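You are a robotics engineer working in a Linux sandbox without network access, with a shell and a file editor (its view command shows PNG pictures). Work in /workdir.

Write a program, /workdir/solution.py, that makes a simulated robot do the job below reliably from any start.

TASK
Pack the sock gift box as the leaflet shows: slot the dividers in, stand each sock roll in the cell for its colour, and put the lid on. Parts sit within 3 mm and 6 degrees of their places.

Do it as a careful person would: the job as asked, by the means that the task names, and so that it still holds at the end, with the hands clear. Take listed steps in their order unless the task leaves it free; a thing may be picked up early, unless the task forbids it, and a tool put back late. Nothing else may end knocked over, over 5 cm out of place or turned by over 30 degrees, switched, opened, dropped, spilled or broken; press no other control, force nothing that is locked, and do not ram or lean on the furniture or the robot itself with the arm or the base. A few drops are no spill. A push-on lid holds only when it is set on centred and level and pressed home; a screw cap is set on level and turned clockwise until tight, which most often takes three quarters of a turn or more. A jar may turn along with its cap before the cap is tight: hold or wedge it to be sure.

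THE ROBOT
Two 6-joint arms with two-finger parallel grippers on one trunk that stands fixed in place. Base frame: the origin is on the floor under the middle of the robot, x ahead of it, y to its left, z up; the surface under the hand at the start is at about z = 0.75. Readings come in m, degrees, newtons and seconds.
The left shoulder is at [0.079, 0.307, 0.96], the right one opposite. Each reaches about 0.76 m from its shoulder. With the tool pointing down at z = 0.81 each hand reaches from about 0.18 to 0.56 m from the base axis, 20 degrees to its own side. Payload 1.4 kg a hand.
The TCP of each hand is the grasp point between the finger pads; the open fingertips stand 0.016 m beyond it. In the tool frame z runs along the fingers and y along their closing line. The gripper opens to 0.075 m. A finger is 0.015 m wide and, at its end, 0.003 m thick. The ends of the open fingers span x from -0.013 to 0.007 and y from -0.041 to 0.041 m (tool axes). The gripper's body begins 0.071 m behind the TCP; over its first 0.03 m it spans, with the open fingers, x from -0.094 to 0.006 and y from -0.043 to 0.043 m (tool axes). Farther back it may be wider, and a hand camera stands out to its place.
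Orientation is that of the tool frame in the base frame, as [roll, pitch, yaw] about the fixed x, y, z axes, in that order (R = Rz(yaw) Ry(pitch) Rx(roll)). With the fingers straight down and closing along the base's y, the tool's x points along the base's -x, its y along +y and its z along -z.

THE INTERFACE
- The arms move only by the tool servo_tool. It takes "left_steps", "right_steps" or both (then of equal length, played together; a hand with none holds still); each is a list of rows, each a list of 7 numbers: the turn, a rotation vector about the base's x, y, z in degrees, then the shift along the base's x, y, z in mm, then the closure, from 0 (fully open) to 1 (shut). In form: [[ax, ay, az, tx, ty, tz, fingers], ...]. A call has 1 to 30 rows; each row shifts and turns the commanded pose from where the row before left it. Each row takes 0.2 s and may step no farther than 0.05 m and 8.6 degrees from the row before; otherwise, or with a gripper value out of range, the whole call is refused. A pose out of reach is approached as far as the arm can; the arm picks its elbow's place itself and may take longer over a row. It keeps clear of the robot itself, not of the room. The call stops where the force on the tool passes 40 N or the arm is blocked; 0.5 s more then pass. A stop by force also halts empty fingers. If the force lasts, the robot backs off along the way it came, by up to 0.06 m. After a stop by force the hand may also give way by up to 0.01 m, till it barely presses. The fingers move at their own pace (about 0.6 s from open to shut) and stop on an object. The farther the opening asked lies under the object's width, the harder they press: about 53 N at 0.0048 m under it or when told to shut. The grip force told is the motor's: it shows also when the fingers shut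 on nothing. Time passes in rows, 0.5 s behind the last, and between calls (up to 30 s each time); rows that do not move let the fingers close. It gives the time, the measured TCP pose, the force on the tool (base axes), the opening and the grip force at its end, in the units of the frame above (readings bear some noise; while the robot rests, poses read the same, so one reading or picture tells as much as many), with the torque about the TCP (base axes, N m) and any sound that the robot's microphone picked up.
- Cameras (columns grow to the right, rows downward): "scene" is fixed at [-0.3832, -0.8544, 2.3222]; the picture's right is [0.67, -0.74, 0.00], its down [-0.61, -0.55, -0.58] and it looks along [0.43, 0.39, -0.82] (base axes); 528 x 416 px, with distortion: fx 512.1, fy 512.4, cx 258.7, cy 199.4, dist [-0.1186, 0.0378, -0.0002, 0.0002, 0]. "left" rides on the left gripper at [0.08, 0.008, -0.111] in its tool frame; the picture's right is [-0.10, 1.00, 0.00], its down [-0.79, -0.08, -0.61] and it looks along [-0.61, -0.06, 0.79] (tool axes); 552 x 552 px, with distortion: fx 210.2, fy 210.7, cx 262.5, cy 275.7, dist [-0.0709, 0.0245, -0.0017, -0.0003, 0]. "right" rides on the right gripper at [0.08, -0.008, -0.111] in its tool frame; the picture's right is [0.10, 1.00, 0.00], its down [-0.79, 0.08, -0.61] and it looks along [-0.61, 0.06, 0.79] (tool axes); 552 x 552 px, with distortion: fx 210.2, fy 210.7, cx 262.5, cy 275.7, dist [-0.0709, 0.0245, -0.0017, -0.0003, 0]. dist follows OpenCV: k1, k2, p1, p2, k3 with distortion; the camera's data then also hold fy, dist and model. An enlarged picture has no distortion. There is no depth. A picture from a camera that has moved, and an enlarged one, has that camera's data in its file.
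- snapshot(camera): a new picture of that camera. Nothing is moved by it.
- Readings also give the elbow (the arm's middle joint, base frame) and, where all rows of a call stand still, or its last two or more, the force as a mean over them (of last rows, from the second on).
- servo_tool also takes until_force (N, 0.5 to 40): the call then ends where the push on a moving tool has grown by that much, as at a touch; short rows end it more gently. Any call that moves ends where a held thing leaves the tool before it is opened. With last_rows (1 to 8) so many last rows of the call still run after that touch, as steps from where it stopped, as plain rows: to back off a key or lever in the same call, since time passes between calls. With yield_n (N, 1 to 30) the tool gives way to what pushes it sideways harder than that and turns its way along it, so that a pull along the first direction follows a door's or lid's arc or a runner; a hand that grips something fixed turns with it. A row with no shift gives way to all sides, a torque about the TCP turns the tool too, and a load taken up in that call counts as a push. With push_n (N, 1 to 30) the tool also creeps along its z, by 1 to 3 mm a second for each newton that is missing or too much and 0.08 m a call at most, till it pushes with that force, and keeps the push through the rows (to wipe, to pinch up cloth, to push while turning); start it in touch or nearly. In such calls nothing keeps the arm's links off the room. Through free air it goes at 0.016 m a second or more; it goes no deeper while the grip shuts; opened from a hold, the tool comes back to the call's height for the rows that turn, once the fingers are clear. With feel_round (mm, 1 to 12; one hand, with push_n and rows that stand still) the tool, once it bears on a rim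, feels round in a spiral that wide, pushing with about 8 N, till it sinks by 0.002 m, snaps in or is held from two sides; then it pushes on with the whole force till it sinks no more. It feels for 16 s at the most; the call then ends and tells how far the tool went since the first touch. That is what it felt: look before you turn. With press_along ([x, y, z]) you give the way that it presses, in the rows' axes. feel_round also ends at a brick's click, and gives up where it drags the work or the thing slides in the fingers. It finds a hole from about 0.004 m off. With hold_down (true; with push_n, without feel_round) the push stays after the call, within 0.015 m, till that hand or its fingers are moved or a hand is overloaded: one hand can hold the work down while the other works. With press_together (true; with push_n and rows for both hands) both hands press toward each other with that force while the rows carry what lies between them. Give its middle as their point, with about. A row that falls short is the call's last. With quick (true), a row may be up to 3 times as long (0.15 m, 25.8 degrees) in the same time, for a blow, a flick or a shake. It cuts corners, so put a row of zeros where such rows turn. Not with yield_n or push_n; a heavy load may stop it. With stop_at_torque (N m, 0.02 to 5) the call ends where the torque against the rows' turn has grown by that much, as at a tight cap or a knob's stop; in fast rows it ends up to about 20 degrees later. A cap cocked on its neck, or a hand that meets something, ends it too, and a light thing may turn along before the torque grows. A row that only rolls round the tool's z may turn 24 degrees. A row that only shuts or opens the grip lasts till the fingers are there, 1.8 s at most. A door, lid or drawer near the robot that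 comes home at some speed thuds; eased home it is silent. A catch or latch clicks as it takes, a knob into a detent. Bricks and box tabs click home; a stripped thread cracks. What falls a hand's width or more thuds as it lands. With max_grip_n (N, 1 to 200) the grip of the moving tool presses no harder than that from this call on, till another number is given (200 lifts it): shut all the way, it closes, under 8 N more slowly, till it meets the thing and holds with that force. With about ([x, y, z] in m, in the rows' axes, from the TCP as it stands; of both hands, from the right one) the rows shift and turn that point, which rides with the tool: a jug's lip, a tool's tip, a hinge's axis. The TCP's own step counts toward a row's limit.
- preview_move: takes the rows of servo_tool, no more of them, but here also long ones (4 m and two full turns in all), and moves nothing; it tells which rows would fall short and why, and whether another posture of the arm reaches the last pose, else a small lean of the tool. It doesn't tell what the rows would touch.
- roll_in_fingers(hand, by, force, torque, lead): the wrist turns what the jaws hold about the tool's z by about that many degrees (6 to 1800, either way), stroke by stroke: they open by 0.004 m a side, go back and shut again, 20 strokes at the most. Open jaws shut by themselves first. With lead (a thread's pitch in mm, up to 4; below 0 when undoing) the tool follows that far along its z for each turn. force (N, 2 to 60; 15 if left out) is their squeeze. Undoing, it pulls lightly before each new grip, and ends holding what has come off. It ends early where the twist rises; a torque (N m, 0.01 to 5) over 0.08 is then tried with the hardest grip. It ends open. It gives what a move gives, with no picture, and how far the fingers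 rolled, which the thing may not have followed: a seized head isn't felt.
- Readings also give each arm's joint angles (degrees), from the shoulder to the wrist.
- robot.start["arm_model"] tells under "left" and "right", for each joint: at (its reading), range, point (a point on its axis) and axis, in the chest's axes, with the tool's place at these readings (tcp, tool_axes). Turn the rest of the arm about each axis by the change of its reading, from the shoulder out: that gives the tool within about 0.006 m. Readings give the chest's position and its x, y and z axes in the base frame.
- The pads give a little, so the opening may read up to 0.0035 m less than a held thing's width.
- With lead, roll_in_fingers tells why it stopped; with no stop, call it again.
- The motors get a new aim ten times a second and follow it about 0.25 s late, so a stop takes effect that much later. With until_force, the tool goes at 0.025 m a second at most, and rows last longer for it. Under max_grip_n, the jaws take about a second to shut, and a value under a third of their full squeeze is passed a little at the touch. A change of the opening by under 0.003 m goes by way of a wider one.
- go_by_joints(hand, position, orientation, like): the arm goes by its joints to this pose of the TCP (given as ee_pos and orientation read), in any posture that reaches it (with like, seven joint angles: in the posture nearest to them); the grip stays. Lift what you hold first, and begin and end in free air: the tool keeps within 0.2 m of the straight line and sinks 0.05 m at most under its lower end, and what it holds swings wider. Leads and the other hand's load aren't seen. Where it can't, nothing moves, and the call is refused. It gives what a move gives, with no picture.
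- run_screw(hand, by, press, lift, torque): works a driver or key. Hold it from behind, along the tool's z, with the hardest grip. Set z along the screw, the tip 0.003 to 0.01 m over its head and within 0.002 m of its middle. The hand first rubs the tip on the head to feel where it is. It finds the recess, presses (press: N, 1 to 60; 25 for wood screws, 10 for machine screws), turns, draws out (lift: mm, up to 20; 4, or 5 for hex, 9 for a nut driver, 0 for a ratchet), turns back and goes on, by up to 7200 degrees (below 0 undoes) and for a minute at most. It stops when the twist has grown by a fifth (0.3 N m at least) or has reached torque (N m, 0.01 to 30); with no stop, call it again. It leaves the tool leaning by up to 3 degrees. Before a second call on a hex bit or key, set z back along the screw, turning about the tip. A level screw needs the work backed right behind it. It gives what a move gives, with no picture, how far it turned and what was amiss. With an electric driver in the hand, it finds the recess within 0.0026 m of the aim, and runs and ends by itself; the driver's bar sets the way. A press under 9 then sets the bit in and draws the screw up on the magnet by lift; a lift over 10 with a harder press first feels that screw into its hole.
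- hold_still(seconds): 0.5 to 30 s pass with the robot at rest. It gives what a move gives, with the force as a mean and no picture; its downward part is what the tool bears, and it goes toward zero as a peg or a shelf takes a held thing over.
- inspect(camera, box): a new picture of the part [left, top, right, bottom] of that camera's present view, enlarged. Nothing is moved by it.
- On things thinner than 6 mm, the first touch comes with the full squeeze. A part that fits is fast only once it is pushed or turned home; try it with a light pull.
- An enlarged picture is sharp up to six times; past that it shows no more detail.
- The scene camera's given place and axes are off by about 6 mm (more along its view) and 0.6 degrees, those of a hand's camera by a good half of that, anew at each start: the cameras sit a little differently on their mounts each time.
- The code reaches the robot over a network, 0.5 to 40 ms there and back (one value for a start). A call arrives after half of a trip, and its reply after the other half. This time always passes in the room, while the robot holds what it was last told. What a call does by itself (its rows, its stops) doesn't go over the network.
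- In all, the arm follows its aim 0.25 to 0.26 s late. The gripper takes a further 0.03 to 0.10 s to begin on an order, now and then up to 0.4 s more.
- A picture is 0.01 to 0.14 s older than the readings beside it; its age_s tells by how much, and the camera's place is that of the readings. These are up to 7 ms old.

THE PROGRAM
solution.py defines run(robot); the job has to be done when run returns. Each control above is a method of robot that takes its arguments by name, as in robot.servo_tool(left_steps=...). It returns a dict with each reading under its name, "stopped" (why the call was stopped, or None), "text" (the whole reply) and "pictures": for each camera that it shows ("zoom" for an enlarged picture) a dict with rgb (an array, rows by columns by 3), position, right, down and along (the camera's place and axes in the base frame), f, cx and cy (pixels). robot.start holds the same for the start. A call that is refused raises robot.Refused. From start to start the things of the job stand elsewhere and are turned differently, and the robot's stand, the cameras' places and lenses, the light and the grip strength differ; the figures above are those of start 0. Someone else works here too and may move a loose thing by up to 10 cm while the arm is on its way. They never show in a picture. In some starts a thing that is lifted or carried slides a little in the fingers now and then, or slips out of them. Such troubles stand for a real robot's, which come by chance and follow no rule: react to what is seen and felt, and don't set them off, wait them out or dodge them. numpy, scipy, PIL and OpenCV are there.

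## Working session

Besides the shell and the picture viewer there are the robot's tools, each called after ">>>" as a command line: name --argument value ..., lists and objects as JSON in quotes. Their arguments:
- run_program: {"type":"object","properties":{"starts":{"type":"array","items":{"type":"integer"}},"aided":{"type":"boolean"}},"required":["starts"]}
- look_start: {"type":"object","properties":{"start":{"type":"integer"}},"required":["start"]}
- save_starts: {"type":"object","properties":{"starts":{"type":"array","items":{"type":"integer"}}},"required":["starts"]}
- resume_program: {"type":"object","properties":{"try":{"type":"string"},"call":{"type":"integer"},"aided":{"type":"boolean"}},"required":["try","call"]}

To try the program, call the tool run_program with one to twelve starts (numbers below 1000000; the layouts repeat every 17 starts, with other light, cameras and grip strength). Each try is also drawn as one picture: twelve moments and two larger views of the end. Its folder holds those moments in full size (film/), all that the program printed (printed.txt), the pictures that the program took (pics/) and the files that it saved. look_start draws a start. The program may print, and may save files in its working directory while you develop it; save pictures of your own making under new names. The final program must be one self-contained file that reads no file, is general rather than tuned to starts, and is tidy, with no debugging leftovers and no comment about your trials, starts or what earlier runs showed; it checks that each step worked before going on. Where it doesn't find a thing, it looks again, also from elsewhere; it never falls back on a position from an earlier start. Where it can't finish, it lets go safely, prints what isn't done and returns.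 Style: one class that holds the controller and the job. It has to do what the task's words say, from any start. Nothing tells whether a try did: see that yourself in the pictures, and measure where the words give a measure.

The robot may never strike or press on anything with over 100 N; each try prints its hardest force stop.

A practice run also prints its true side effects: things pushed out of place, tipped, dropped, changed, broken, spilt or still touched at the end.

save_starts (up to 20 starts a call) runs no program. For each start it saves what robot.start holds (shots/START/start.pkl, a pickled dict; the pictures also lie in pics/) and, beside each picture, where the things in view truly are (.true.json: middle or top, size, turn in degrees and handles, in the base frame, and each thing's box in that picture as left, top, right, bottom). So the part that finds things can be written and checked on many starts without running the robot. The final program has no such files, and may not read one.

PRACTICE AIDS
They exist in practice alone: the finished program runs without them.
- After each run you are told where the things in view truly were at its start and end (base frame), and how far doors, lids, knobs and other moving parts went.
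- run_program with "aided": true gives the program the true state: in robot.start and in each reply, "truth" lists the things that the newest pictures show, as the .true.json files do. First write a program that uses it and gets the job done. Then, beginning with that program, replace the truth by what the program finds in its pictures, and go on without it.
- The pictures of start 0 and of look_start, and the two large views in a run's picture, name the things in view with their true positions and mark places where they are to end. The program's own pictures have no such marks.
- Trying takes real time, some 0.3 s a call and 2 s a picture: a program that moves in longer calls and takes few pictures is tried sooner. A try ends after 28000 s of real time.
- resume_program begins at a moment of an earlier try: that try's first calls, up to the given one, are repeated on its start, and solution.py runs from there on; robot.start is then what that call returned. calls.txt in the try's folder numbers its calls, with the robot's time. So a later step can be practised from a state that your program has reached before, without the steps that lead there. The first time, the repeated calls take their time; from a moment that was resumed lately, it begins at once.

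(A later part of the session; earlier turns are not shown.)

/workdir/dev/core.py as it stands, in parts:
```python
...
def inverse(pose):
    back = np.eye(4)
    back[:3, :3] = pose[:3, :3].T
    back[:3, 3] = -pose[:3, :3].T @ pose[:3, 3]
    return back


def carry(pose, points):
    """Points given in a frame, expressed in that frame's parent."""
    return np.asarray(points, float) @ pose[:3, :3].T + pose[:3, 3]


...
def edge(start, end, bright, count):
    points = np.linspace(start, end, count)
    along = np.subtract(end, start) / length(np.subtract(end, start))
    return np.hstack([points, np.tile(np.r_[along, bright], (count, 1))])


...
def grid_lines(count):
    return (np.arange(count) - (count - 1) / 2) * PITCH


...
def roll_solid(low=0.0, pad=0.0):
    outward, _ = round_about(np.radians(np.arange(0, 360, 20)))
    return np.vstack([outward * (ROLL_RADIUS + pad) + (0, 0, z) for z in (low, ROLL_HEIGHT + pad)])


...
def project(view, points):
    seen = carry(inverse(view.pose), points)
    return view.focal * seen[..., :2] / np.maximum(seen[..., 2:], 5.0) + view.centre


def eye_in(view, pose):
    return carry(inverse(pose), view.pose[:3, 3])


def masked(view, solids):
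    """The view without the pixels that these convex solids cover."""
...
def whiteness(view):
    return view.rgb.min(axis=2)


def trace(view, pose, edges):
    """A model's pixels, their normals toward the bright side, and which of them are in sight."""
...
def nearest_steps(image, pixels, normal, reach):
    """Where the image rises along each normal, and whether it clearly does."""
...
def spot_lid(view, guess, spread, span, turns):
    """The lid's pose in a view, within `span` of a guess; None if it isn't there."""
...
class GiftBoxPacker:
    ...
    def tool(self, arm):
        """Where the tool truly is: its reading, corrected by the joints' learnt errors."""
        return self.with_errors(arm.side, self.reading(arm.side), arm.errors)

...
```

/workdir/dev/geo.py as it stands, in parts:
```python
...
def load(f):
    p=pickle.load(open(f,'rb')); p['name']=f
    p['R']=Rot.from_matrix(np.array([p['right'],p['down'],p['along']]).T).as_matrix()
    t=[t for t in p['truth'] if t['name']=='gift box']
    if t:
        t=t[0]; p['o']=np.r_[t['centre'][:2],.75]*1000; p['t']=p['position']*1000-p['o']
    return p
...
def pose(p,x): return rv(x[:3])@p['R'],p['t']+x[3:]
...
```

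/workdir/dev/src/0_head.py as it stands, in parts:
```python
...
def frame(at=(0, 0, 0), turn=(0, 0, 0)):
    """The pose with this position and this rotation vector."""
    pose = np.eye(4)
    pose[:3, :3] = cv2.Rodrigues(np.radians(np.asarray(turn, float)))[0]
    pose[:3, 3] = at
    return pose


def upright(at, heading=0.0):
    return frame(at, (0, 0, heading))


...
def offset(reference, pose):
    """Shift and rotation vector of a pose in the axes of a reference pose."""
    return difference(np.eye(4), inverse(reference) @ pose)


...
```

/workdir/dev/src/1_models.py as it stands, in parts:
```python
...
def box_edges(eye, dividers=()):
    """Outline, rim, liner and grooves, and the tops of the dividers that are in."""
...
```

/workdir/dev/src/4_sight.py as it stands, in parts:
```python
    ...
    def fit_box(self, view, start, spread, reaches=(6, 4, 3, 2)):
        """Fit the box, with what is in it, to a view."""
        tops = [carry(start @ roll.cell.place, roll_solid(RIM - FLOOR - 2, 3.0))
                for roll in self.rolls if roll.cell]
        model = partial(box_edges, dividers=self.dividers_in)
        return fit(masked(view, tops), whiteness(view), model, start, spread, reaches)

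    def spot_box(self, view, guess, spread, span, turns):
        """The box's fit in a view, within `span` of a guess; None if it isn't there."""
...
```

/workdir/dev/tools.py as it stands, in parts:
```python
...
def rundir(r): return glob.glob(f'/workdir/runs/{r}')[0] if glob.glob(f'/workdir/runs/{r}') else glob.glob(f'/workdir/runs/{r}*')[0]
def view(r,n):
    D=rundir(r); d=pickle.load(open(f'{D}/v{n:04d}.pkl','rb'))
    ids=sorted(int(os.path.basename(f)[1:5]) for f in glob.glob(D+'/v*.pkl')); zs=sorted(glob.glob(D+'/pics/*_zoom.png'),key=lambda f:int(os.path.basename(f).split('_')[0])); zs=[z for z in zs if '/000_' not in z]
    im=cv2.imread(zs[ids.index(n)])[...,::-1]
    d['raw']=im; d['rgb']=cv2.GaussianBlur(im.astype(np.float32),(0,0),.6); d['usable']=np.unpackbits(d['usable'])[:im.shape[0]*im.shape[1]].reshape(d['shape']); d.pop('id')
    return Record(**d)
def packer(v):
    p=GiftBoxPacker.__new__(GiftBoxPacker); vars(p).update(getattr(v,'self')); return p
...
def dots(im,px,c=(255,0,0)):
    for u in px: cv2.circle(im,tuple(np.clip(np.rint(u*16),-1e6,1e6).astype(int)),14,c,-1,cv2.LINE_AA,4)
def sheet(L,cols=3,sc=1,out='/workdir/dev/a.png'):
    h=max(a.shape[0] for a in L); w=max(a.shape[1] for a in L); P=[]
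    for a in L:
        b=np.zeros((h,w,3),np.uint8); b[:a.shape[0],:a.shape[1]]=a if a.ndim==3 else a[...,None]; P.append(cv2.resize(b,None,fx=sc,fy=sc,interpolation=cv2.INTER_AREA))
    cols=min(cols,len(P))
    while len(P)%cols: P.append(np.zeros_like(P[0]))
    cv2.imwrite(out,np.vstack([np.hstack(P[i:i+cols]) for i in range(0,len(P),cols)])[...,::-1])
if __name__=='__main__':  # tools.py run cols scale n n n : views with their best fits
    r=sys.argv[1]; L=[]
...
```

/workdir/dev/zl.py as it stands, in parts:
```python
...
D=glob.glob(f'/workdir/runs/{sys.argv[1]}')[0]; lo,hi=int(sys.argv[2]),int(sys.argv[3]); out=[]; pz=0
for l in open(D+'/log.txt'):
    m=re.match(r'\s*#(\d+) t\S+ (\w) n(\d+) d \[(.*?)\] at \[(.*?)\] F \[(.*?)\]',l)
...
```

View /workdir/dev/a.png

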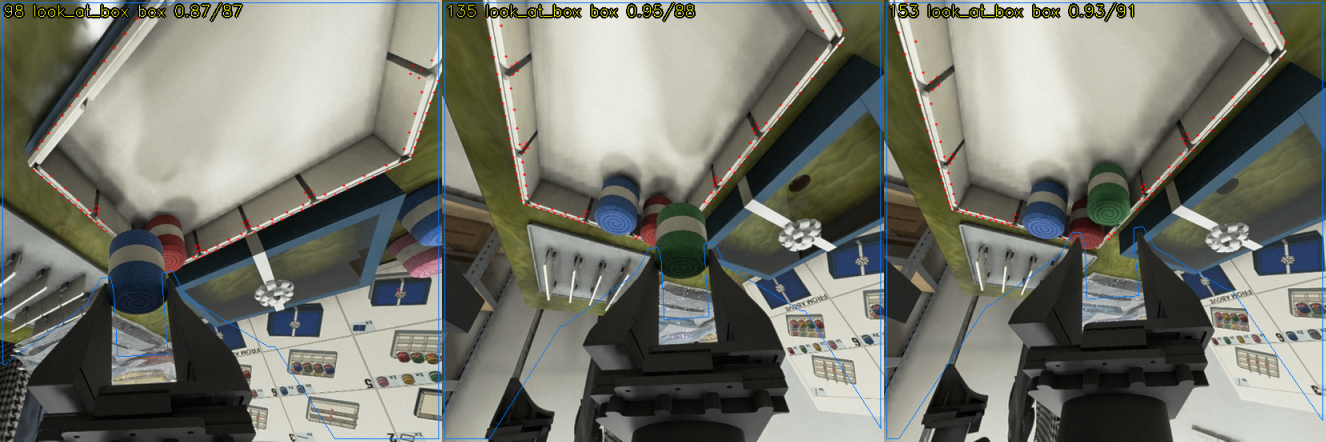

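```bash
cd /workdir/dev; rm -f a.png; cat > t.py <<'E'
from tools import *
L=[]
rng=np.random.default_rng(0)
for r,n in (('012_start7',98),('012_start13',82)):
    v=view(r,n); p=packer(v); sp=(8,8,4,1.5,1.5,3)
    f=p.spot_box(v,p.box,sp,12,(-2,0,2))
    C=[p.fit_box(v,f.pose@frame(rng.normal(0,3,3),rng.normal(0,1,3)),sp,(8,6,4,3,2)) for _ in range(60)]
    C.sort(key=lambda f:-f.count*f.support)
    print(f.support,f.count,offset(p.box,f.pose))
    for c in C[:60:5]: print('  %.2f %d'%(c.support,c.count),offset(p.box,c.pose))
    for R in ((14,10,6,4,3,2),(20,14,10,6,4,3,2),(12,12,12,8,8,6,4,3,2)):
        c=p.fit_box(v,p.box,sp,R); print(R,'  %.2f %d'%(c.support,c.count),offset(p.box,c.pose))
    im=cv2.resize(v.raw,None,fx=1.5,fy=1.5,interpolation=cv2.INTER_CUBIC)
    for g,c in((f,(255,0,0)),(C[0],(0,255,255))):
        px,_,vis=trace(v,g.pose,box_edges(eye_in(v,g.pose))); dots(im,(px[vis]+.5)*1.5-.5,c)
    L.append(im)
sheet(L,2,1)
E
python3 t.py
```

```text
0.773109243697479 92 [ 1.93  0.38 -0.48  0.13  0.03  0.19]
  0.79 93 [ 1.92  0.42 -0.42  0.12  0.1   0.15]
  0.78 92 [ 1.92  0.41 -0.42  0.12  0.09  0.16]
  0.77 92 [ 1.93  0.38 -0.47  0.17  0.05  0.18]
  0.77 91 [ 1.93  0.38 -0.47  0.15  0.05  0.18]
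  0.76 91 [ 1.94  0.44 -0.42  0.07  0.07  0.14]
  0.75 91 [ 1.94  0.35 -0.51  0.15  0.    0.2 ]
  0.72 87 [ 1.85  0.45 -0.41  0.1  -0.    0.24]
  0.63 77 [-1.07  1.08  1.42 -1.28 -0.8  -1.38]
  0.60 78 [ 3.48  1.33 -0.38  0.16  1.69  0.23]
  0.59 77 [ 3.52  0.98 -0.76  0.33  1.24  0.48]
  0.59 76 [ 3.5   1.02 -0.71  0.33  1.31  0.45]
  0.57 73 [ 0.81  2.88  1.9  -0.05  1.68  0.07]
(14, 10, 6, 4, 3, 2)   0.77 91 [ 1.92  0.39 -0.46  0.14  0.07  0.17]
(20, 14, 10, 6, 4, 3, 2)   0.77 91 [ 1.92  0.39 -0.46  0.14  0.07  0.17]
(12, 12, 12, 8, 8, 6, 4, 3, 2)   0.77 91 [ 1.92  0.39 -0.46  0.14  0.07  0.17]
0.7586206896551724 66 [-0.43 -0.78  0.99  0.   -0.3  -0.5 ]
  0.89 81 [ 1.77 -4.23 -1.18 -0.04 -1.18 -0.59]
  0.88 78 [-0.06 -3.96  2.68 -0.09  1.6  -0.78]
  0.79 68 [-3.36 -3.93  2.65 -0.12 -0.36 -0.67]
  0.76 67 [ 3.93 -1.   -2.74 -0.07 -1.46 -0.49]
  0.74 67 [ 3.92 -1.   -2.68 -0.08 -1.4  -0.49]
  0.73 64 [-1.53 -3.28  0.48 -1.44 -1.49 -2.83]
  0.72 62 [-1.81 -3.28  0.75 -1.59 -1.37 -2.98]
  0.69 60 [-2.69 -2.69  3.87 -1.16  1.25 -2.67]
  0.66 59 [-0.76 -2.91 -0.03 -1.21 -1.56 -2.52]
  0.61 54 [ 3.96  4.43 -1.6   0.1  -0.33 -0.25]
  0.56 50 [ 5.16  5.84 -4.28 -1.15 -2.35 -2.18]
  0.52 44 [-1.02  5.48  0.69 -0.61 -1.01 -1.49]
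(14, 10, 6, 4, 3, 2)   0.89 79 [ 1.73 -4.24 -1.11 -0.07 -1.14 -0.6 ]
(20, 14, 10, 6, 4, 3, 2)   0.89 79 [ 1.72 -4.24 -1.11 -0.07 -1.14 -0.6 ]
(12, 12, 12, 8, 8, 6, 4, 3, 2)   0.89 79 [ 1.72 -4.24 -1.11 -0.07 -1.14 -0.6 ]
```

View /workdir/dev/a.png

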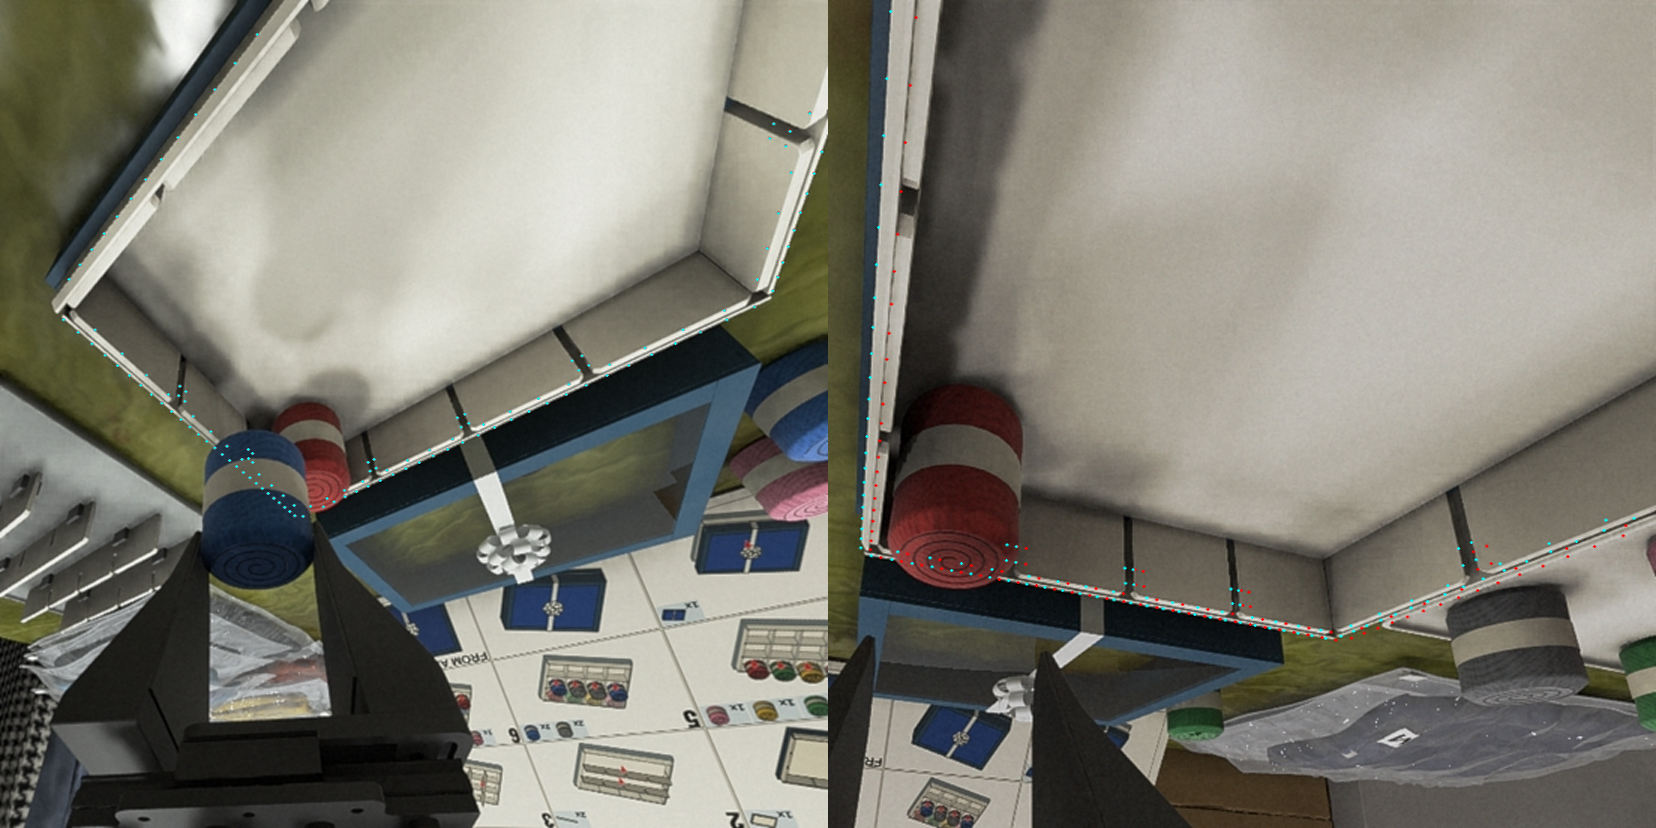

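```bash
cd /workdir/dev; rm -f a.png; ./lg 012_start7 96 113 -v | cut -c1-150; python3 - <<'E'
import glob,json
for f in sorted(glob.glob('/workdir/runs/012_start7/pics/*.json'))[-6:-4]: print(open(f).read()[:600].replace('\n','').replace('  ',''))
E
cat > t.py <<'E'
from tools import *
L=[]
for n in (98,101,103):
    v=view('012_start7',n); p=packer(v); sp=(8,8,4,1.5,1.5,3); print(v.focal,v.centre)
    f=p.spot_box(v,p.box,sp,12,(-2,0,2))
    im=cv2.resize(v.raw,None,fx=2.5,fy=2.5,interpolation=cv2.INTER_CUBIC)
    px,_,vis=trace(v,f.pose,box_edges(eye_in(v,f.pose))); dots(im,(px[vis]+.5)*2.5-.5)
    L.append(np.hstack([im[:700,60:400],im[:700,-260:]]))
sheet(L[:2],2,1)
E
python3 t.py
```

```text
#96 held [1. -0.1 0.3 -0.2 0.5 0.] 0.97 40.6 
#96 >> put_roll . . 
 #97 t114.3 l n18 d [-81.1 -496.7 43.4] at [337.7 -79. 879.] F [0.7,-0.3,0.3] op 40.6 g 29.9 
 #97 TRUE blue [338,-77,851] y119 t1 
#98 box [1.9 0.4 -0.5 0.2 0.1 0.2] 0.87 87 [0.1 0.2 0.2 0.2 0.3 0.1] 
#99 held [-0. 0. 0. 0.1 -0. -0.] 1.0 40.6 
#99 guide [2.2 0.3 -23.5 0.5 0.2 0.3] 
 #100 t115.6 l n3 d [1.7 0.3 -12.] at [338.1 -78.2 865.6] F [-1.0,0.1,1.1] op 40.6 g 29.4 
 #100 TRUE blue [338,-76,837] y119 t0 
#101 track [0.7 0.6 0.1 -0.1 0.2 0.1] 0.87 84 [0.1 0.2 0.2 0.2 0.3 0.1] 
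#101 guide [2.9 0.3 -10. -0.1 0. 0.1] 
 #102 t116.6 l n2 d [2.3 0.3 -10.] at [339.2 -77.9 855.7] F [-1.6,1.7,-0.2] op 40.6 g 29.6 
 #102 TRUE blue [339,-76,827] y119 t0 
#103 track [-0.3 -0.1 0.2 0.1 -0. 0.] 0.91 83 [0.1 0.2 0.2 0.2 0.3 0.1] 
#103 guide [1.4 -0.2 0. -0.1 -0.2 -0.] 
 #104 t117.6 l n2 d [1.1 -0.1 -0.] at [340.3 -77.5 855.8] F [0.0,-0.8,0.1] op 40.6 g 29.4 
 #104 TRUE blue [340,-76,827] y119 t0 
#105 track [0.6 -0. 0.2 -0.1 0. -0.] 0.93 85 [0.1 0.2 0.2 0.2 0.3 0.1] 
#105 guide [0.9 -0.4 0.2 -0.1 -0.1 -0.2] 
 #106 t118.6 l n2 d [0.6 -0.3 -10.] at [341.3 -77.6 846.7] F [-0.2,0.7,-0.2] op 40.6 g 28.8 
 #106 TRUE blue [341,-76,818] y119 t0 
 #107 t119.5 l n2 d [-0.3 -0.2 -10.] at [342.2 -77.9 836.5] F [-0.5,0.1,0.6] op 40.6 g 29.3 
 #107 TRUE blue [342,-76,808] y119 t1 
 #108 t120.5 l n2 d [-1. 0. -10.] at [341.8 -78.1 826.6] F [-1.1,-0.1,0.9] op 40.6 g 29.6 
 #108 TRUE blue [342,-76,798] y119 t1 
 #109 t121.4 l n2 d [-0.7 0.2 -10.] at [341.1 -77.7 816.] F [-0.2,-0.8,1.4] op 40.6 g 29.6 
 #109 TRUE blue [341,-75,788] y119 t1 
 #110 t122.3 l n2 d [-0.1 -0.1 -3.5] at [340.6 -76.7 810.2] F [-1.5,0.8,-0.4] op 40.6 g 29.4 
 #110 TRUE blue [341,-74,782] y119 t0 
 #111 t123.2 l n2 d [0.3 -0.9 -3.5] at [341.9 -79.3 808.4] F [-0.5,-0.1,0.7] op 40.6 g 29.2 
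 #111 TRUE blue [342,-77,780] y119 t1 
 #112 t124.2 l n2 d [-0.8 1.2 -3.5] at [341.6 -79.4 808.3] F [-1.0,2.1,2.2] op 40.6 g 29.0 
 #113 t125.1 l n2 d [-0.5 1.3 -3.5] at [342. -79.1 808.1] F [-0.3,0.4,3.9] op 40.6 g 29.1 
#113 stood [-1.1 1.3 -0. 0.3 0.3 -0.1] 
{"position": [0.3315, 0.0739, 0.9497], "right": [0.882, 0.4671, 0.0626], "down": [0.1813, -0.4589, 0.8697], "along": [0.435, -0.7557, -0.4895], "f": 1007.9, "cx": 300.1, "cy": 434.8, "age_s": 0.039}
{"position": [0.3332, 0.0743, 0.9372], "right": [0.8844, 0.4629, 0.0592], "down": [0.1772, -0.4504, 0.875], "along": [0.4317, -0.7634, -0.4804], "f": 228.4, "cx": 299.5, "cy": 331.7, "age_s": 0.046}
260.1 [177.6 377.8]
261.4 [175.8 379.6]
259.0 [179.2 376. ]
```

View /workdir/dev/a.png

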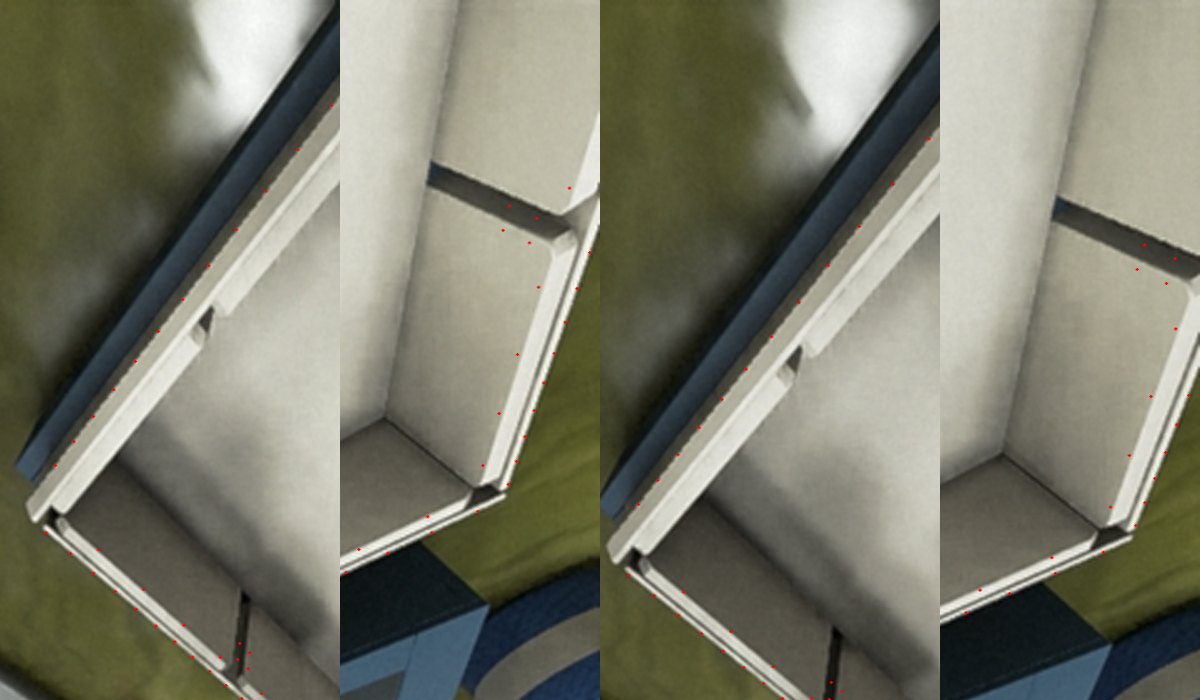

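```bash
cd /workdir/dev; cat > bundle.py <<'E'
from tools import *
import core,re
from scipy.optimize import least_squares
from scipy.sparse import lil_matrix
names='rx ry ix iy lz fz fo gw'.split(); P0=np.array([82.3,107.8,76.5,102,42,24.5,0,1.9])
def model(eye,P):
    rx,ry,ix,iy,lz,fz,fo,gw=P; R=(rx,ry); I=(ix,iy); rows=[]; kind=[]
    def add(k,e): rows.append(e); kind.extend([k]*len(e))
    for axis,sign in product((0,1),(-1,1)):
        at=partial(on_wall,axis,sign); out,half,inner=R[axis],P0[1-axis]-4,I[axis]
        slant=(sign*eye[axis]-P0[axis])/max(eye[2]-42,1)
        if slant>.05: add(1,edge(at(out+fo,-half,fz),at(out+fo,half,fz),at(-1,0,0),14))
        if slant<-.05: add(0,edge(at(out,-half,42),at(out,half,42),at(-1,0,0),14))
        if slant>.15: add(2,edge(at(out,-half,42),at(out,half,42),at(-1,0,0),14))
        if slant<-.15:
            for m in grid_lines(4-axis): add(3,edge(at(inner,m-18,lz),at(inner,m+18,lz),at(1,0,0),3))
            for m,s in product(grid_lines(3-axis),(-1,1)): add(4,edge(at(inner,m+s*gw,14),at(inner,m+s*gw,35),at(0,s,0),3))
    return np.vstack(rows),np.array(kind)
if __name__=='__main__':
  D=[]
  for r in sorted(glob.glob('/workdir/runs/012_*')):
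    r=os.path.basename(r)
    ns=sorted({int(m) for m in re.findall(r'^#(\d+) box ',open(rundir(r)+'/log.txt').read(),re.M)})
    for n in ns[1:]:
        v=view(r,n); p=packer(v); arm=p.arms[v.side]
        if not arm.sighted or p.dividers_in: continue
        if arm.load is not None: v=masked(v,[carry(p.tool(arm),arm.load)])
        v=masked(v,[carry(p.box@x.cell.place,roll_solid(0,3.)) for x in p.rolls if x.cell])
        sp=(8,8,4,1.5,1.5,3); f=p.spot_box(v,p.box,sp,12,(-2,0,2))
        if f is None: continue
        for _ in range(3): f=max([f]+[p.fit_box(v,f.pose@frame(k),sp,(12,8,6,4,3,2)) for k in np.vstack([np.eye(3),-np.eye(3)])*4],key=lambda f:f.count*f.support)
        if f.support<.8: continue
        eye=eye_in(v,f.pose); E,K=model(eye,P0); px,nm,vis=trace(v,f.pose,E); tg,fd=nearest_steps(whiteness(v),px,nm,4); ok=vis&fd
        D.append(dict(r=r,n=n,side=v.side,eye=eye,rel=inverse(v.pose)@f.pose,ok=ok,K=K[ok],nm=nm[ok],tg=(tg[ok]-v.centre)/v.focal,f=v.focal))
  pickle.dump(D,open('bundle.pkl','wb')); print(len(D))
E
python3 bundle.py; cat > t.py <<'E'
from bundle import *
D=pickle.load(open('bundle.pkl','rb')); cams=sorted({(d['r'],d['side']) for d in D})
for d in D:
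    d['X']=model(d['eye'],P0)[0][d['ok'],:3]; d['J']=np.stack([model(d['eye'],P0+u)[0][d['ok'],:3]-d['X'] for u in np.eye(8)],-1); d['c']=cams.index((d['r'],d['side']))
G=8+5+3*len(cams)
def solve(sP,sB,sC):
    def res(x):
        R=[]
        for i,d in enumerate(D):
            q=x[G+6*i:G+6*i+6]; c=x[13+3*d['c']:16+3*d['c']]
            s=carry(d['rel']@frame(q[:3],q[3:]),d['X']+d['J']@x[:8]); u=s[:,:2]/s[:,2:]*(1+c[0]/100)+c[1:]/210
            R.append(((d['tg']-u)*d['nm']).sum(1)*d['f']-x[8:13][d['K']])
        return R
    f=lambda x: np.r_[np.concatenate(res(x)),.3*x[:8]/sP,.3*x[8:13]/sB,.3*x[13:G]/sC]
    n=sum(len(d['K']) for d in D); S=lil_matrix((n+G,G+6*len(D))); S[:,:13]=1; k=0; S[n:,:G]=np.eye(G)
    for i,d in enumerate(D): m=len(d['K']); S[k:k+m,G+6*i:G+6*i+6]=1; S[k:k+m,13+3*d['c']:16+3*d['c']]=1; k+=m
    x=np.zeros(G+6*len(D))
    from scipy.optimize._numdiff import approx_derivative
    for it in range(14):
        J=approx_derivative(f,x,method='2-point',sparsity=S,abs_step=1e-4).toarray(); r=f(x); w=1/(1+(r/max(.4,2*.7**it))**2); w[n:]=1
        x-=np.linalg.solve((J.T*w)@J,(J.T*w)@r)
    r=np.concatenate(res(x)); K=np.concatenate([d['K'] for d in D])
    print('cost %.0f'%np.log1p((r/.4)**2).sum(),dict(zip(names,(P0+x[:8]).round(2).tolist())),'bias',x[8:13]); print('  med|r|',[round(float(np.median(abs(r[K==k]))),2) for k in range(5)],'out',[round(float(np.mean(abs(r[K==k])>1)),2) for k in range(5)])
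    if sC>.1: print(x[13:G].reshape(-1,3).T)
    Q=x[G:].reshape(-1,6); print('  pose change sd',Q.std(0),'max',abs(Q).max(0))
solve(1e-3,1e-3,1e-3); solve(5,1e-3,1e-3); solve(5,1,1e-3); solve(5,1,3)
E
python3 t.py
```

```text
39
cost 2315 {'rx': 82.3, 'ry': 107.8, 'ix': 76.5, 'iy': 102.0, 'lz': 42.0, 'fz': 24.5, 'fo': -0.0, 'gw': 1.9} bias [-0.  0. -0.  0.  0.]
  med|r| [0.22, 0.17, 0.19, 0.31, 0.16] out [0.07, 0.06, 0.03, 0.07, 0.02]
  pose change sd [0.29 0.29 0.28 0.18 0.28 0.19] max [0.73 1.13 0.7  0.73 1.32 0.86]
cost 2212 {'rx': 82.32, 'ry': 108.08, 'ix': 76.71, 'iy': 102.19, 'lz': 41.82, 'fz': 24.56, 'fo': -0.01, 'gw': 1.91} bias [-0. -0. -0.  0. -0.]
  med|r| [0.2, 0.17, 0.17, 0.27, 0.18] out [0.06, 0.06, 0.03, 0.06, 0.02]
  pose change sd [0.28 0.35 0.25 0.17 0.27 0.17] max [0.83 0.96 0.72 0.67 1.2  0.77]
cost 1728 {'rx': 82.02, 'ry': 107.74, 'ix': 76.65, 'iy': 102.11, 'lz': 41.43, 'fz': 24.11, 'fo': -0.0, 'gw': 1.94} bias [-0.01 -1.63 -2.37  0.12 -0.04]
  med|r| [0.17, 0.13, 0.14, 0.21, 0.13] out [0.04, 0.07, 0.03, 0.03, 0.02]
  pose change sd [0.52 0.63 0.5  0.26 0.33 0.23] max [1.31 1.31 0.85 0.87 1.45 0.99]
cost 1583 {'rx': 81.89, 'ry': 107.56, 'ix': 76.71, 'iy': 102.15, 'lz': 41.35, 'fz': 24.39, 'fo': -0.04, 'gw': 1.94} bias [-0.32 -2.13 -2.51  0.24 -0.04]
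  med|r| [0.17, 0.11, 0.11, 0.23, 0.14] out [0.03, 0.05, 0.03, 0.03, 0.02]
[[-0.93 -0.22 -0.76 -0.48 -0.35 -0.76 -0.8  -0.62 -0.46 -0.7 ]
 [-0.08  0.36 -0.26 -0.47 -0.34 -0.47 -0.36 -0.26 -0.86 -0.26]
 [-0.45 -0.25 -0.96  0.07  0.46 -0.01 -0.03 -0.82  0.15 -1.21]]
  pose change sd [0.45 0.51 0.66 0.22 0.26 0.14] max [1.14 0.93 1.94 0.51 1.03 0.58]
```

```bash
cd /workdir/dev; rm -f a.png; cat > t2.py <<'E'
from tools import *
L=[]
for r,n,(x,y),s in (('012_start13',83,(70,330),120),('012_start13',67,(60,0),120),('012_start7',98,(25,160),60),('012_start3',64,(375,110),60),('012_start3',64,(100,210),60),('012_start7',99,(0,0),552)):
    v=view(r,n); L.append(cv2.resize(v.raw[y:y+s,x:x+s],(420,420),interpolation=cv2.INTER_CUBIC))
sheet(L,3,1)
E
python3 t2.py
```

```text
(no output)
```

View /workdir/dev/a.png

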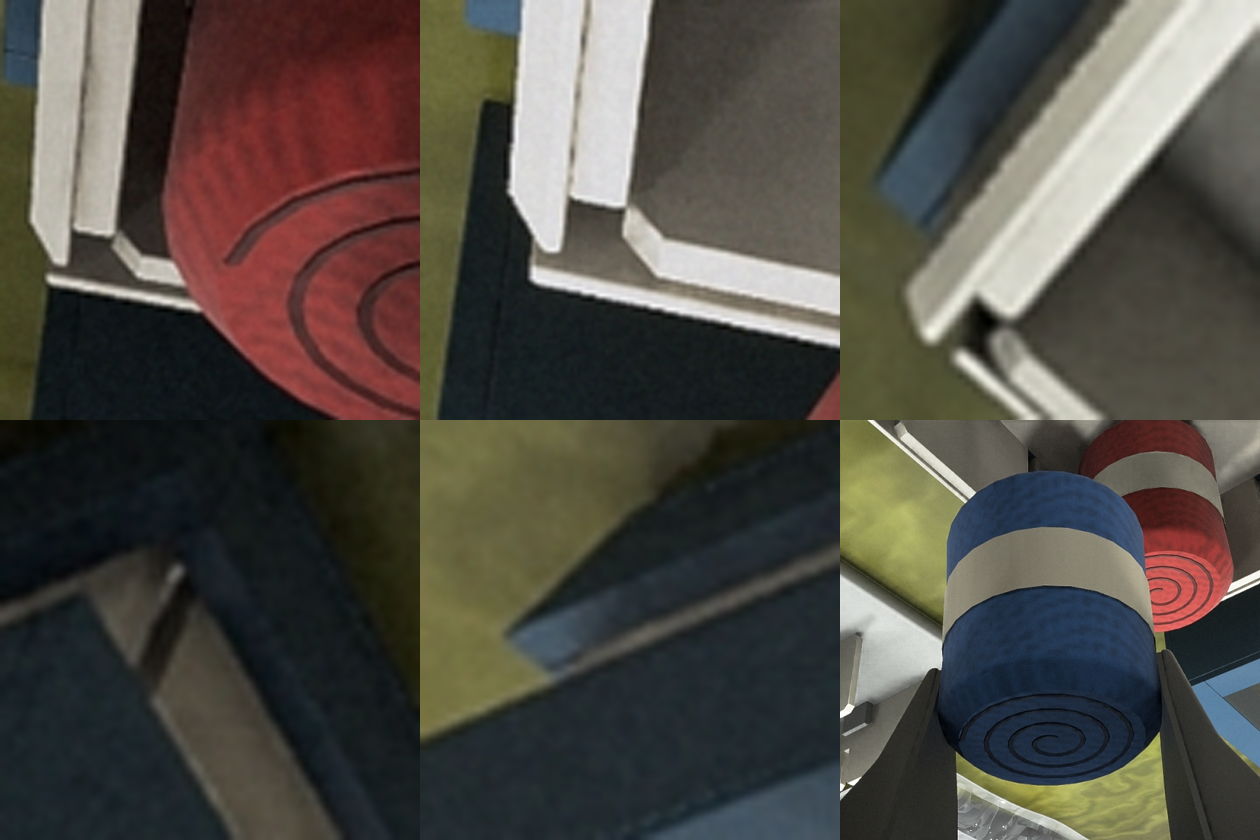

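```bash
cd /workdir/dev; python3 - <<'E'
s=open('bundle.py').read()
a=s.index("names="); b=s.index("if __name__")
s=s[:a]+'''names='face top in cz lz fz fo gw'.split(); P0=np.array([82.5,80.3,76.5,39.8,40,22.5,0,1.9])
def model(eye,P):
    face,top,inn,cz,lz,fz,fo,gw=P; rows=[]; kind=[]
    def add(k,e): rows.append(e); kind.extend([k]*len(e))
    for axis,sign in product((0,1),(-1,1)):
        at=partial(on_wall,axis,sign); d=25.5*axis; out,half,inner=face+d,104-d,inn+d
        slant=(sign*eye[axis]-82.5-d)/max(eye[2]-40,1)
        if slant>.05: add(1,edge(at(out+fo,-half,fz),at(out+fo,half,fz),at(-1,0,0),14))
        if slant<-1: add(0,edge(at(top+d,-half,42),at(top+d,half,42),at(-1,0,0),14))
        elif abs(slant-.05)>.1: add(2,edge(at(out,-half,cz),at(out,half,cz),at(-1,0,0),14))
        if slant<-.15:
            for m in grid_lines(4-axis): add(3,edge(at(inner,m-18,lz),at(inner,m+18,lz),at(1,0,0),3))
            for m,s in product(grid_lines(3-axis),(-1,1)): add(4,edge(at(inner,m+s*gw,12),at(inner,m+s*gw,33),at(0,s,0),3))
    return np.vstack(rows),np.array(kind)
'''+s[b:]
s=s.replace("        eye=eye_in(v,f.pose);","        f=fit(v,whiteness(v),lambda e:model(e,P0)[0],f.pose@frame((0,0,2)),sp,(6,6,4,3,2)); eye=eye_in(v,f.pose);")
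open('bundle.py','w').write(s)
E
python3 bundle.py; python3 t.py
```

```text
39
cost 1778 {'face': 82.5, 'top': 80.3, 'in': 76.5, 'cz': 39.8, 'lz': 40.0, 'fz': 22.5, 'fo': -0.0, 'gw': 1.9} bias [0. 0. 0. 0. 0.]
  med|r| [0.1, 0.13, 0.19, 0.22, 0.14] out [0.04, 0.06, 0.06, 0.06, 0.01]
  pose change sd [0.08 0.15 0.17 0.09 0.13 0.11] max [0.46 0.9  0.96 0.53 0.74 0.66]
cost 1172 {'face': 82.55, 'top': 80.51, 'in': 76.61, 'cz': 39.04, 'lz': 40.17, 'fz': 21.71, 'fo': -0.04, 'gw': 1.92} bias [-0. -0. -0. -0. -0.]
  med|r| [0.08, 0.11, 0.13, 0.12, 0.12] out [0.04, 0.06, 0.02, 0.01, 0.01]
  pose change sd [0.24 0.28 0.31 0.16 0.21 0.13] max [0.56 0.97 1.17 0.67 1.12 0.75]
cost 1108 {'face': 82.41, 'top': 80.36, 'in': 76.6, 'cz': 39.29, 'lz': 40.69, 'fz': 21.99, 'fo': -0.03, 'gw': 1.94} bias [-0.61 -0.36 -0.36 -0.15 -0.04]
  med|r| [0.08, 0.11, 0.14, 0.11, 0.11] out [0.04, 0.06, 0.03, 0.01, 0.01]
  pose change sd [0.27 0.3  0.32 0.17 0.21 0.12] max [0.65 0.93 0.87 0.59 1.1  0.71]
cost 1035 {'face': 82.39, 'top': 80.34, 'in': 76.63, 'cz': 39.52, 'lz': 40.74, 'fz': 22.3, 'fo': -0.0, 'gw': 1.94} bias [-0.8  -0.44 -0.4  -0.06 -0.04]
  med|r| [0.07, 0.09, 0.13, 0.11, 0.11] out [0.04, 0.06, 0.02, 0.01, 0.01]
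[[-0.39  0.08 -0.63 -0.27 -0.37 -0.37 -0.19 -0.16  0.05 -0.12]
 [-0.22 -0.22 -0.2  -0.51 -0.46 -0.23 -0.48 -0.34 -0.42 -0.32]
 [-0.42  0.47 -2.11 -0.55 -0.92 -0.18 -0.25 -0.22  0.25 -0.38]]
  pose change sd [0.37 0.33 0.78 0.18 0.23 0.14] max [0.99 1.24 2.53 0.59 1.13 0.72]
```

```bash
cd /workdir/dev; rm -f a.png; cat > t2.py <<'E'
from bundle import *
D=pickle.load(open('bundle.pkl','rb')); P=np.array([82.5,80.5,76.6,39,40.2,22,0,1.9])
D.sort(key=lambda d:-((np.abs(d['eye'][:2])-(82,108))/(d['eye'][2]-20)).max())
L=[]
for d in D[:2]:
    v=view(d['r'],d['n']); f=fit(v,whiteness(v),lambda e:model(e,P)[0],v.pose@d['rel'],(8,8,4,2,2,3)); e=d['eye']; print(d['r'],d['n'],e,f.support)
    ax=int((np.abs(e[:2])-(82,108)).argmax()); at=partial(on_wall,ax,np.sign(e[ax])); k=25.5*ax
    c=project(v,carry(f.pose,at(84+k,0,20))); x0,y0=np.clip(c-45,0,460).astype(int); S=7
    im=v.raw[y0:y0+90,x0:x0+90].astype(np.float32); im=(255*(im/200).clip(0,1)**.6).astype(np.uint8); im=cv2.resize(im,None,fx=S,fy=S,interpolation=cv2.INTER_CUBIC)
    for j,(o,z) in enumerate(((86.5,0),(86.5,16),(86.5,22),(82.5,16),(82.5,22),(82.5,39),(80.5,42))):
        u=(project(v,carry(f.pose,at(o+k,-15+5*j,z)))-(x0,y0)+.5)*S-.5; dots(im,[u]); cv2.putText(im,f'{o},{z}',tuple((u+(4,4)).astype(int)),0,.4,(255,255,0),1)
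    L.append(im)
sheet(L,2,1)
E
python3 t2.py
```

```text
012_start13 10 [-223.97  -88.15  191.62] 0.9915966386554622
012_start2 10 [-216.5  -115.85  190.35] 0.9916666666666667
```

View /workdir/dev/a.png

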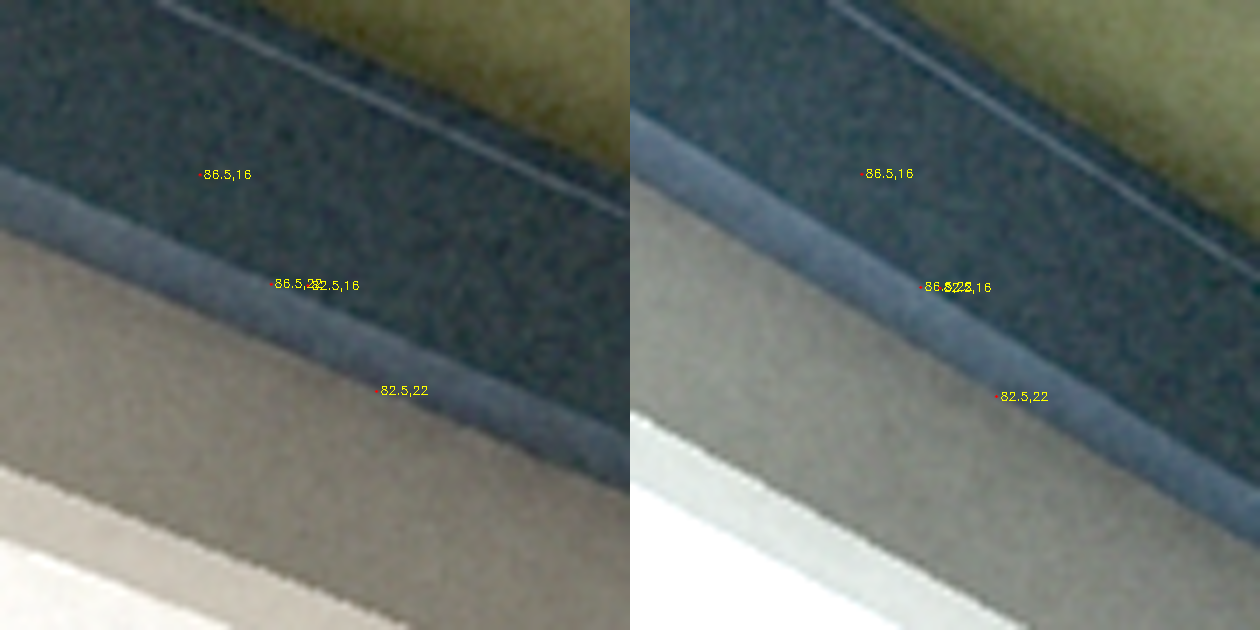

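```bash
cd /workdir/dev; rm -f a.png; grep -h "gift box" ../runs/012_start3/log.txt | tail -1 | cut -c1-100; cat > t2.py <<'E'
from bundle import *
P=np.array([82.5,80.5,76.6,39,40.2,22,0,1.9]); sp=(8,8,4,2,2,3)
v=view('012_start3',27); p=packer(v)
f=max((fit(v,whiteness(v),lambda e:model(e,P)[0],p.box@frame(k),sp,(14,10,6,4,3,2)) for k in product((-8,-4,0),(-4,0,4),(0,))),key=lambda f:f.count); print(f.support,offset(p.box,f.pose))
box=f.pose@upright((15,11,0),1.0)
w=view('012_start3',87); print(offset(v.pose,w.pose))
lid=spot_lid(w,box@frame((0,0,20)),(8,8,6,4,4,3),16,range(-8,9,2)); print(offset(box,lid))
e=eye_in(w,box); c=carry(inverse(box)@lid,(0,0,41)); s=-(e[:2]@(c-e)[:2])/((c-e)[:2]@(c-e)[:2]); print(e,s,e+s*(c-e))
L=[]
for (x0,y0) in ((360,110),(80,230)):
    S=7; im=w.raw[y0:y0+90,x0:x0+90].astype(np.float32); im=(255*(im/130).clip(0,1)**.7).astype(np.uint8); im=cv2.resize(im,None,fx=S,fy=S,interpolation=cv2.INTER_CUBIC)
    for a in ((-86.5,100),(-70,112),(-86.5,112),(-86.5,-112),(-86.5,-80)):
      for z in (0,22,58,62):
        u=(project(w,carry(box,(*a,z)))-(x0,y0)+.5)*S-.5; dots(im,[u]); cv2.putText(im,str(z),tuple((u+(4,4)).astype(int)),0,.4,(255,255,0),1)
    L.append(im)
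sheet(L,2,1)
E
python3 t2.py
```

```text
  #83 TRUE gift box [505, -39, 771] y-89 t0
0.9555555555555556 [-3.92 -0.35 -0.63  0.41  0.2  -0.33]
[-1.12  0.71  1.58 -0.1   0.41 -0.55]
[ 4.93  1.16 20.8  -0.42  0.16  0.98]
[-164.85  208.56  285.5 ] 0.992282099970468 [ 3.73  3.06 63.52]
```

View /workdir/dev/a.png

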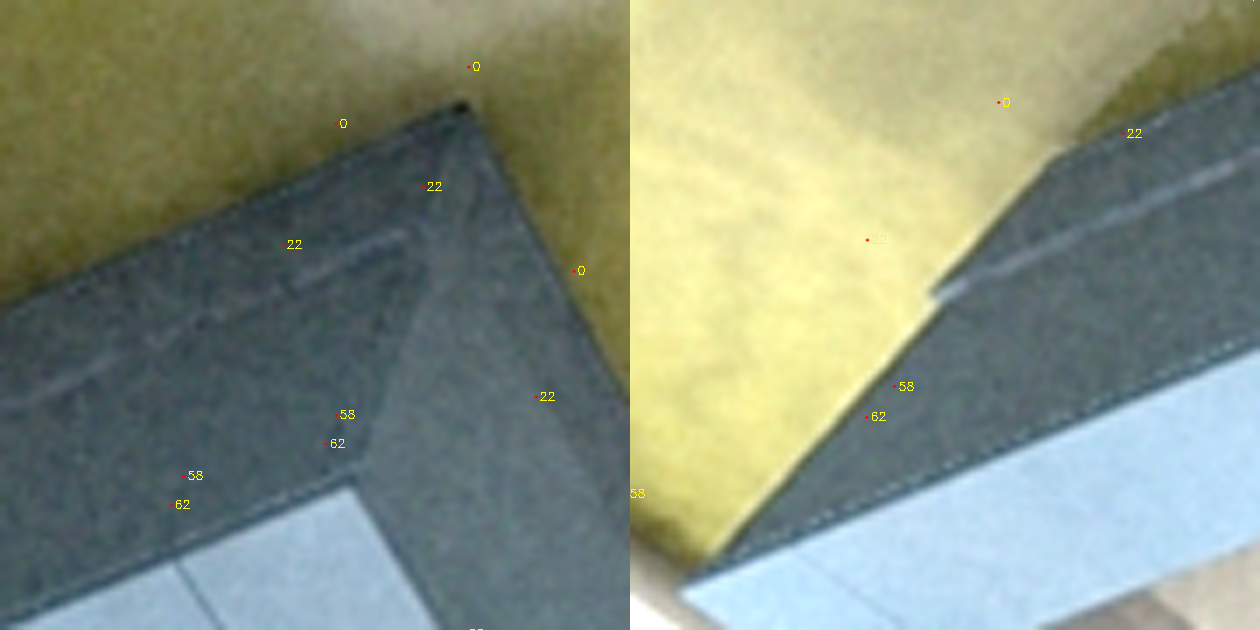

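```bash
cd /workdir/dev; rm -f a.png; sed -i "s/^w=view('012_start3',87); print(offset(v.pose,w.pose))/w=view('012_start3',87); box=w.pose@inverse(v.pose)@box/" t2.py; python3 t2.py
```

```text
0.9555555555555556 [-3.92 -0.35 -0.63  0.41  0.2  -0.33]
[ 1.16  1.63 20.48 -0.25  0.19  0.31]
[-166.01  210.2   285.99] 1.0022239601133762 [ 1.67  1.34 60.98]
```

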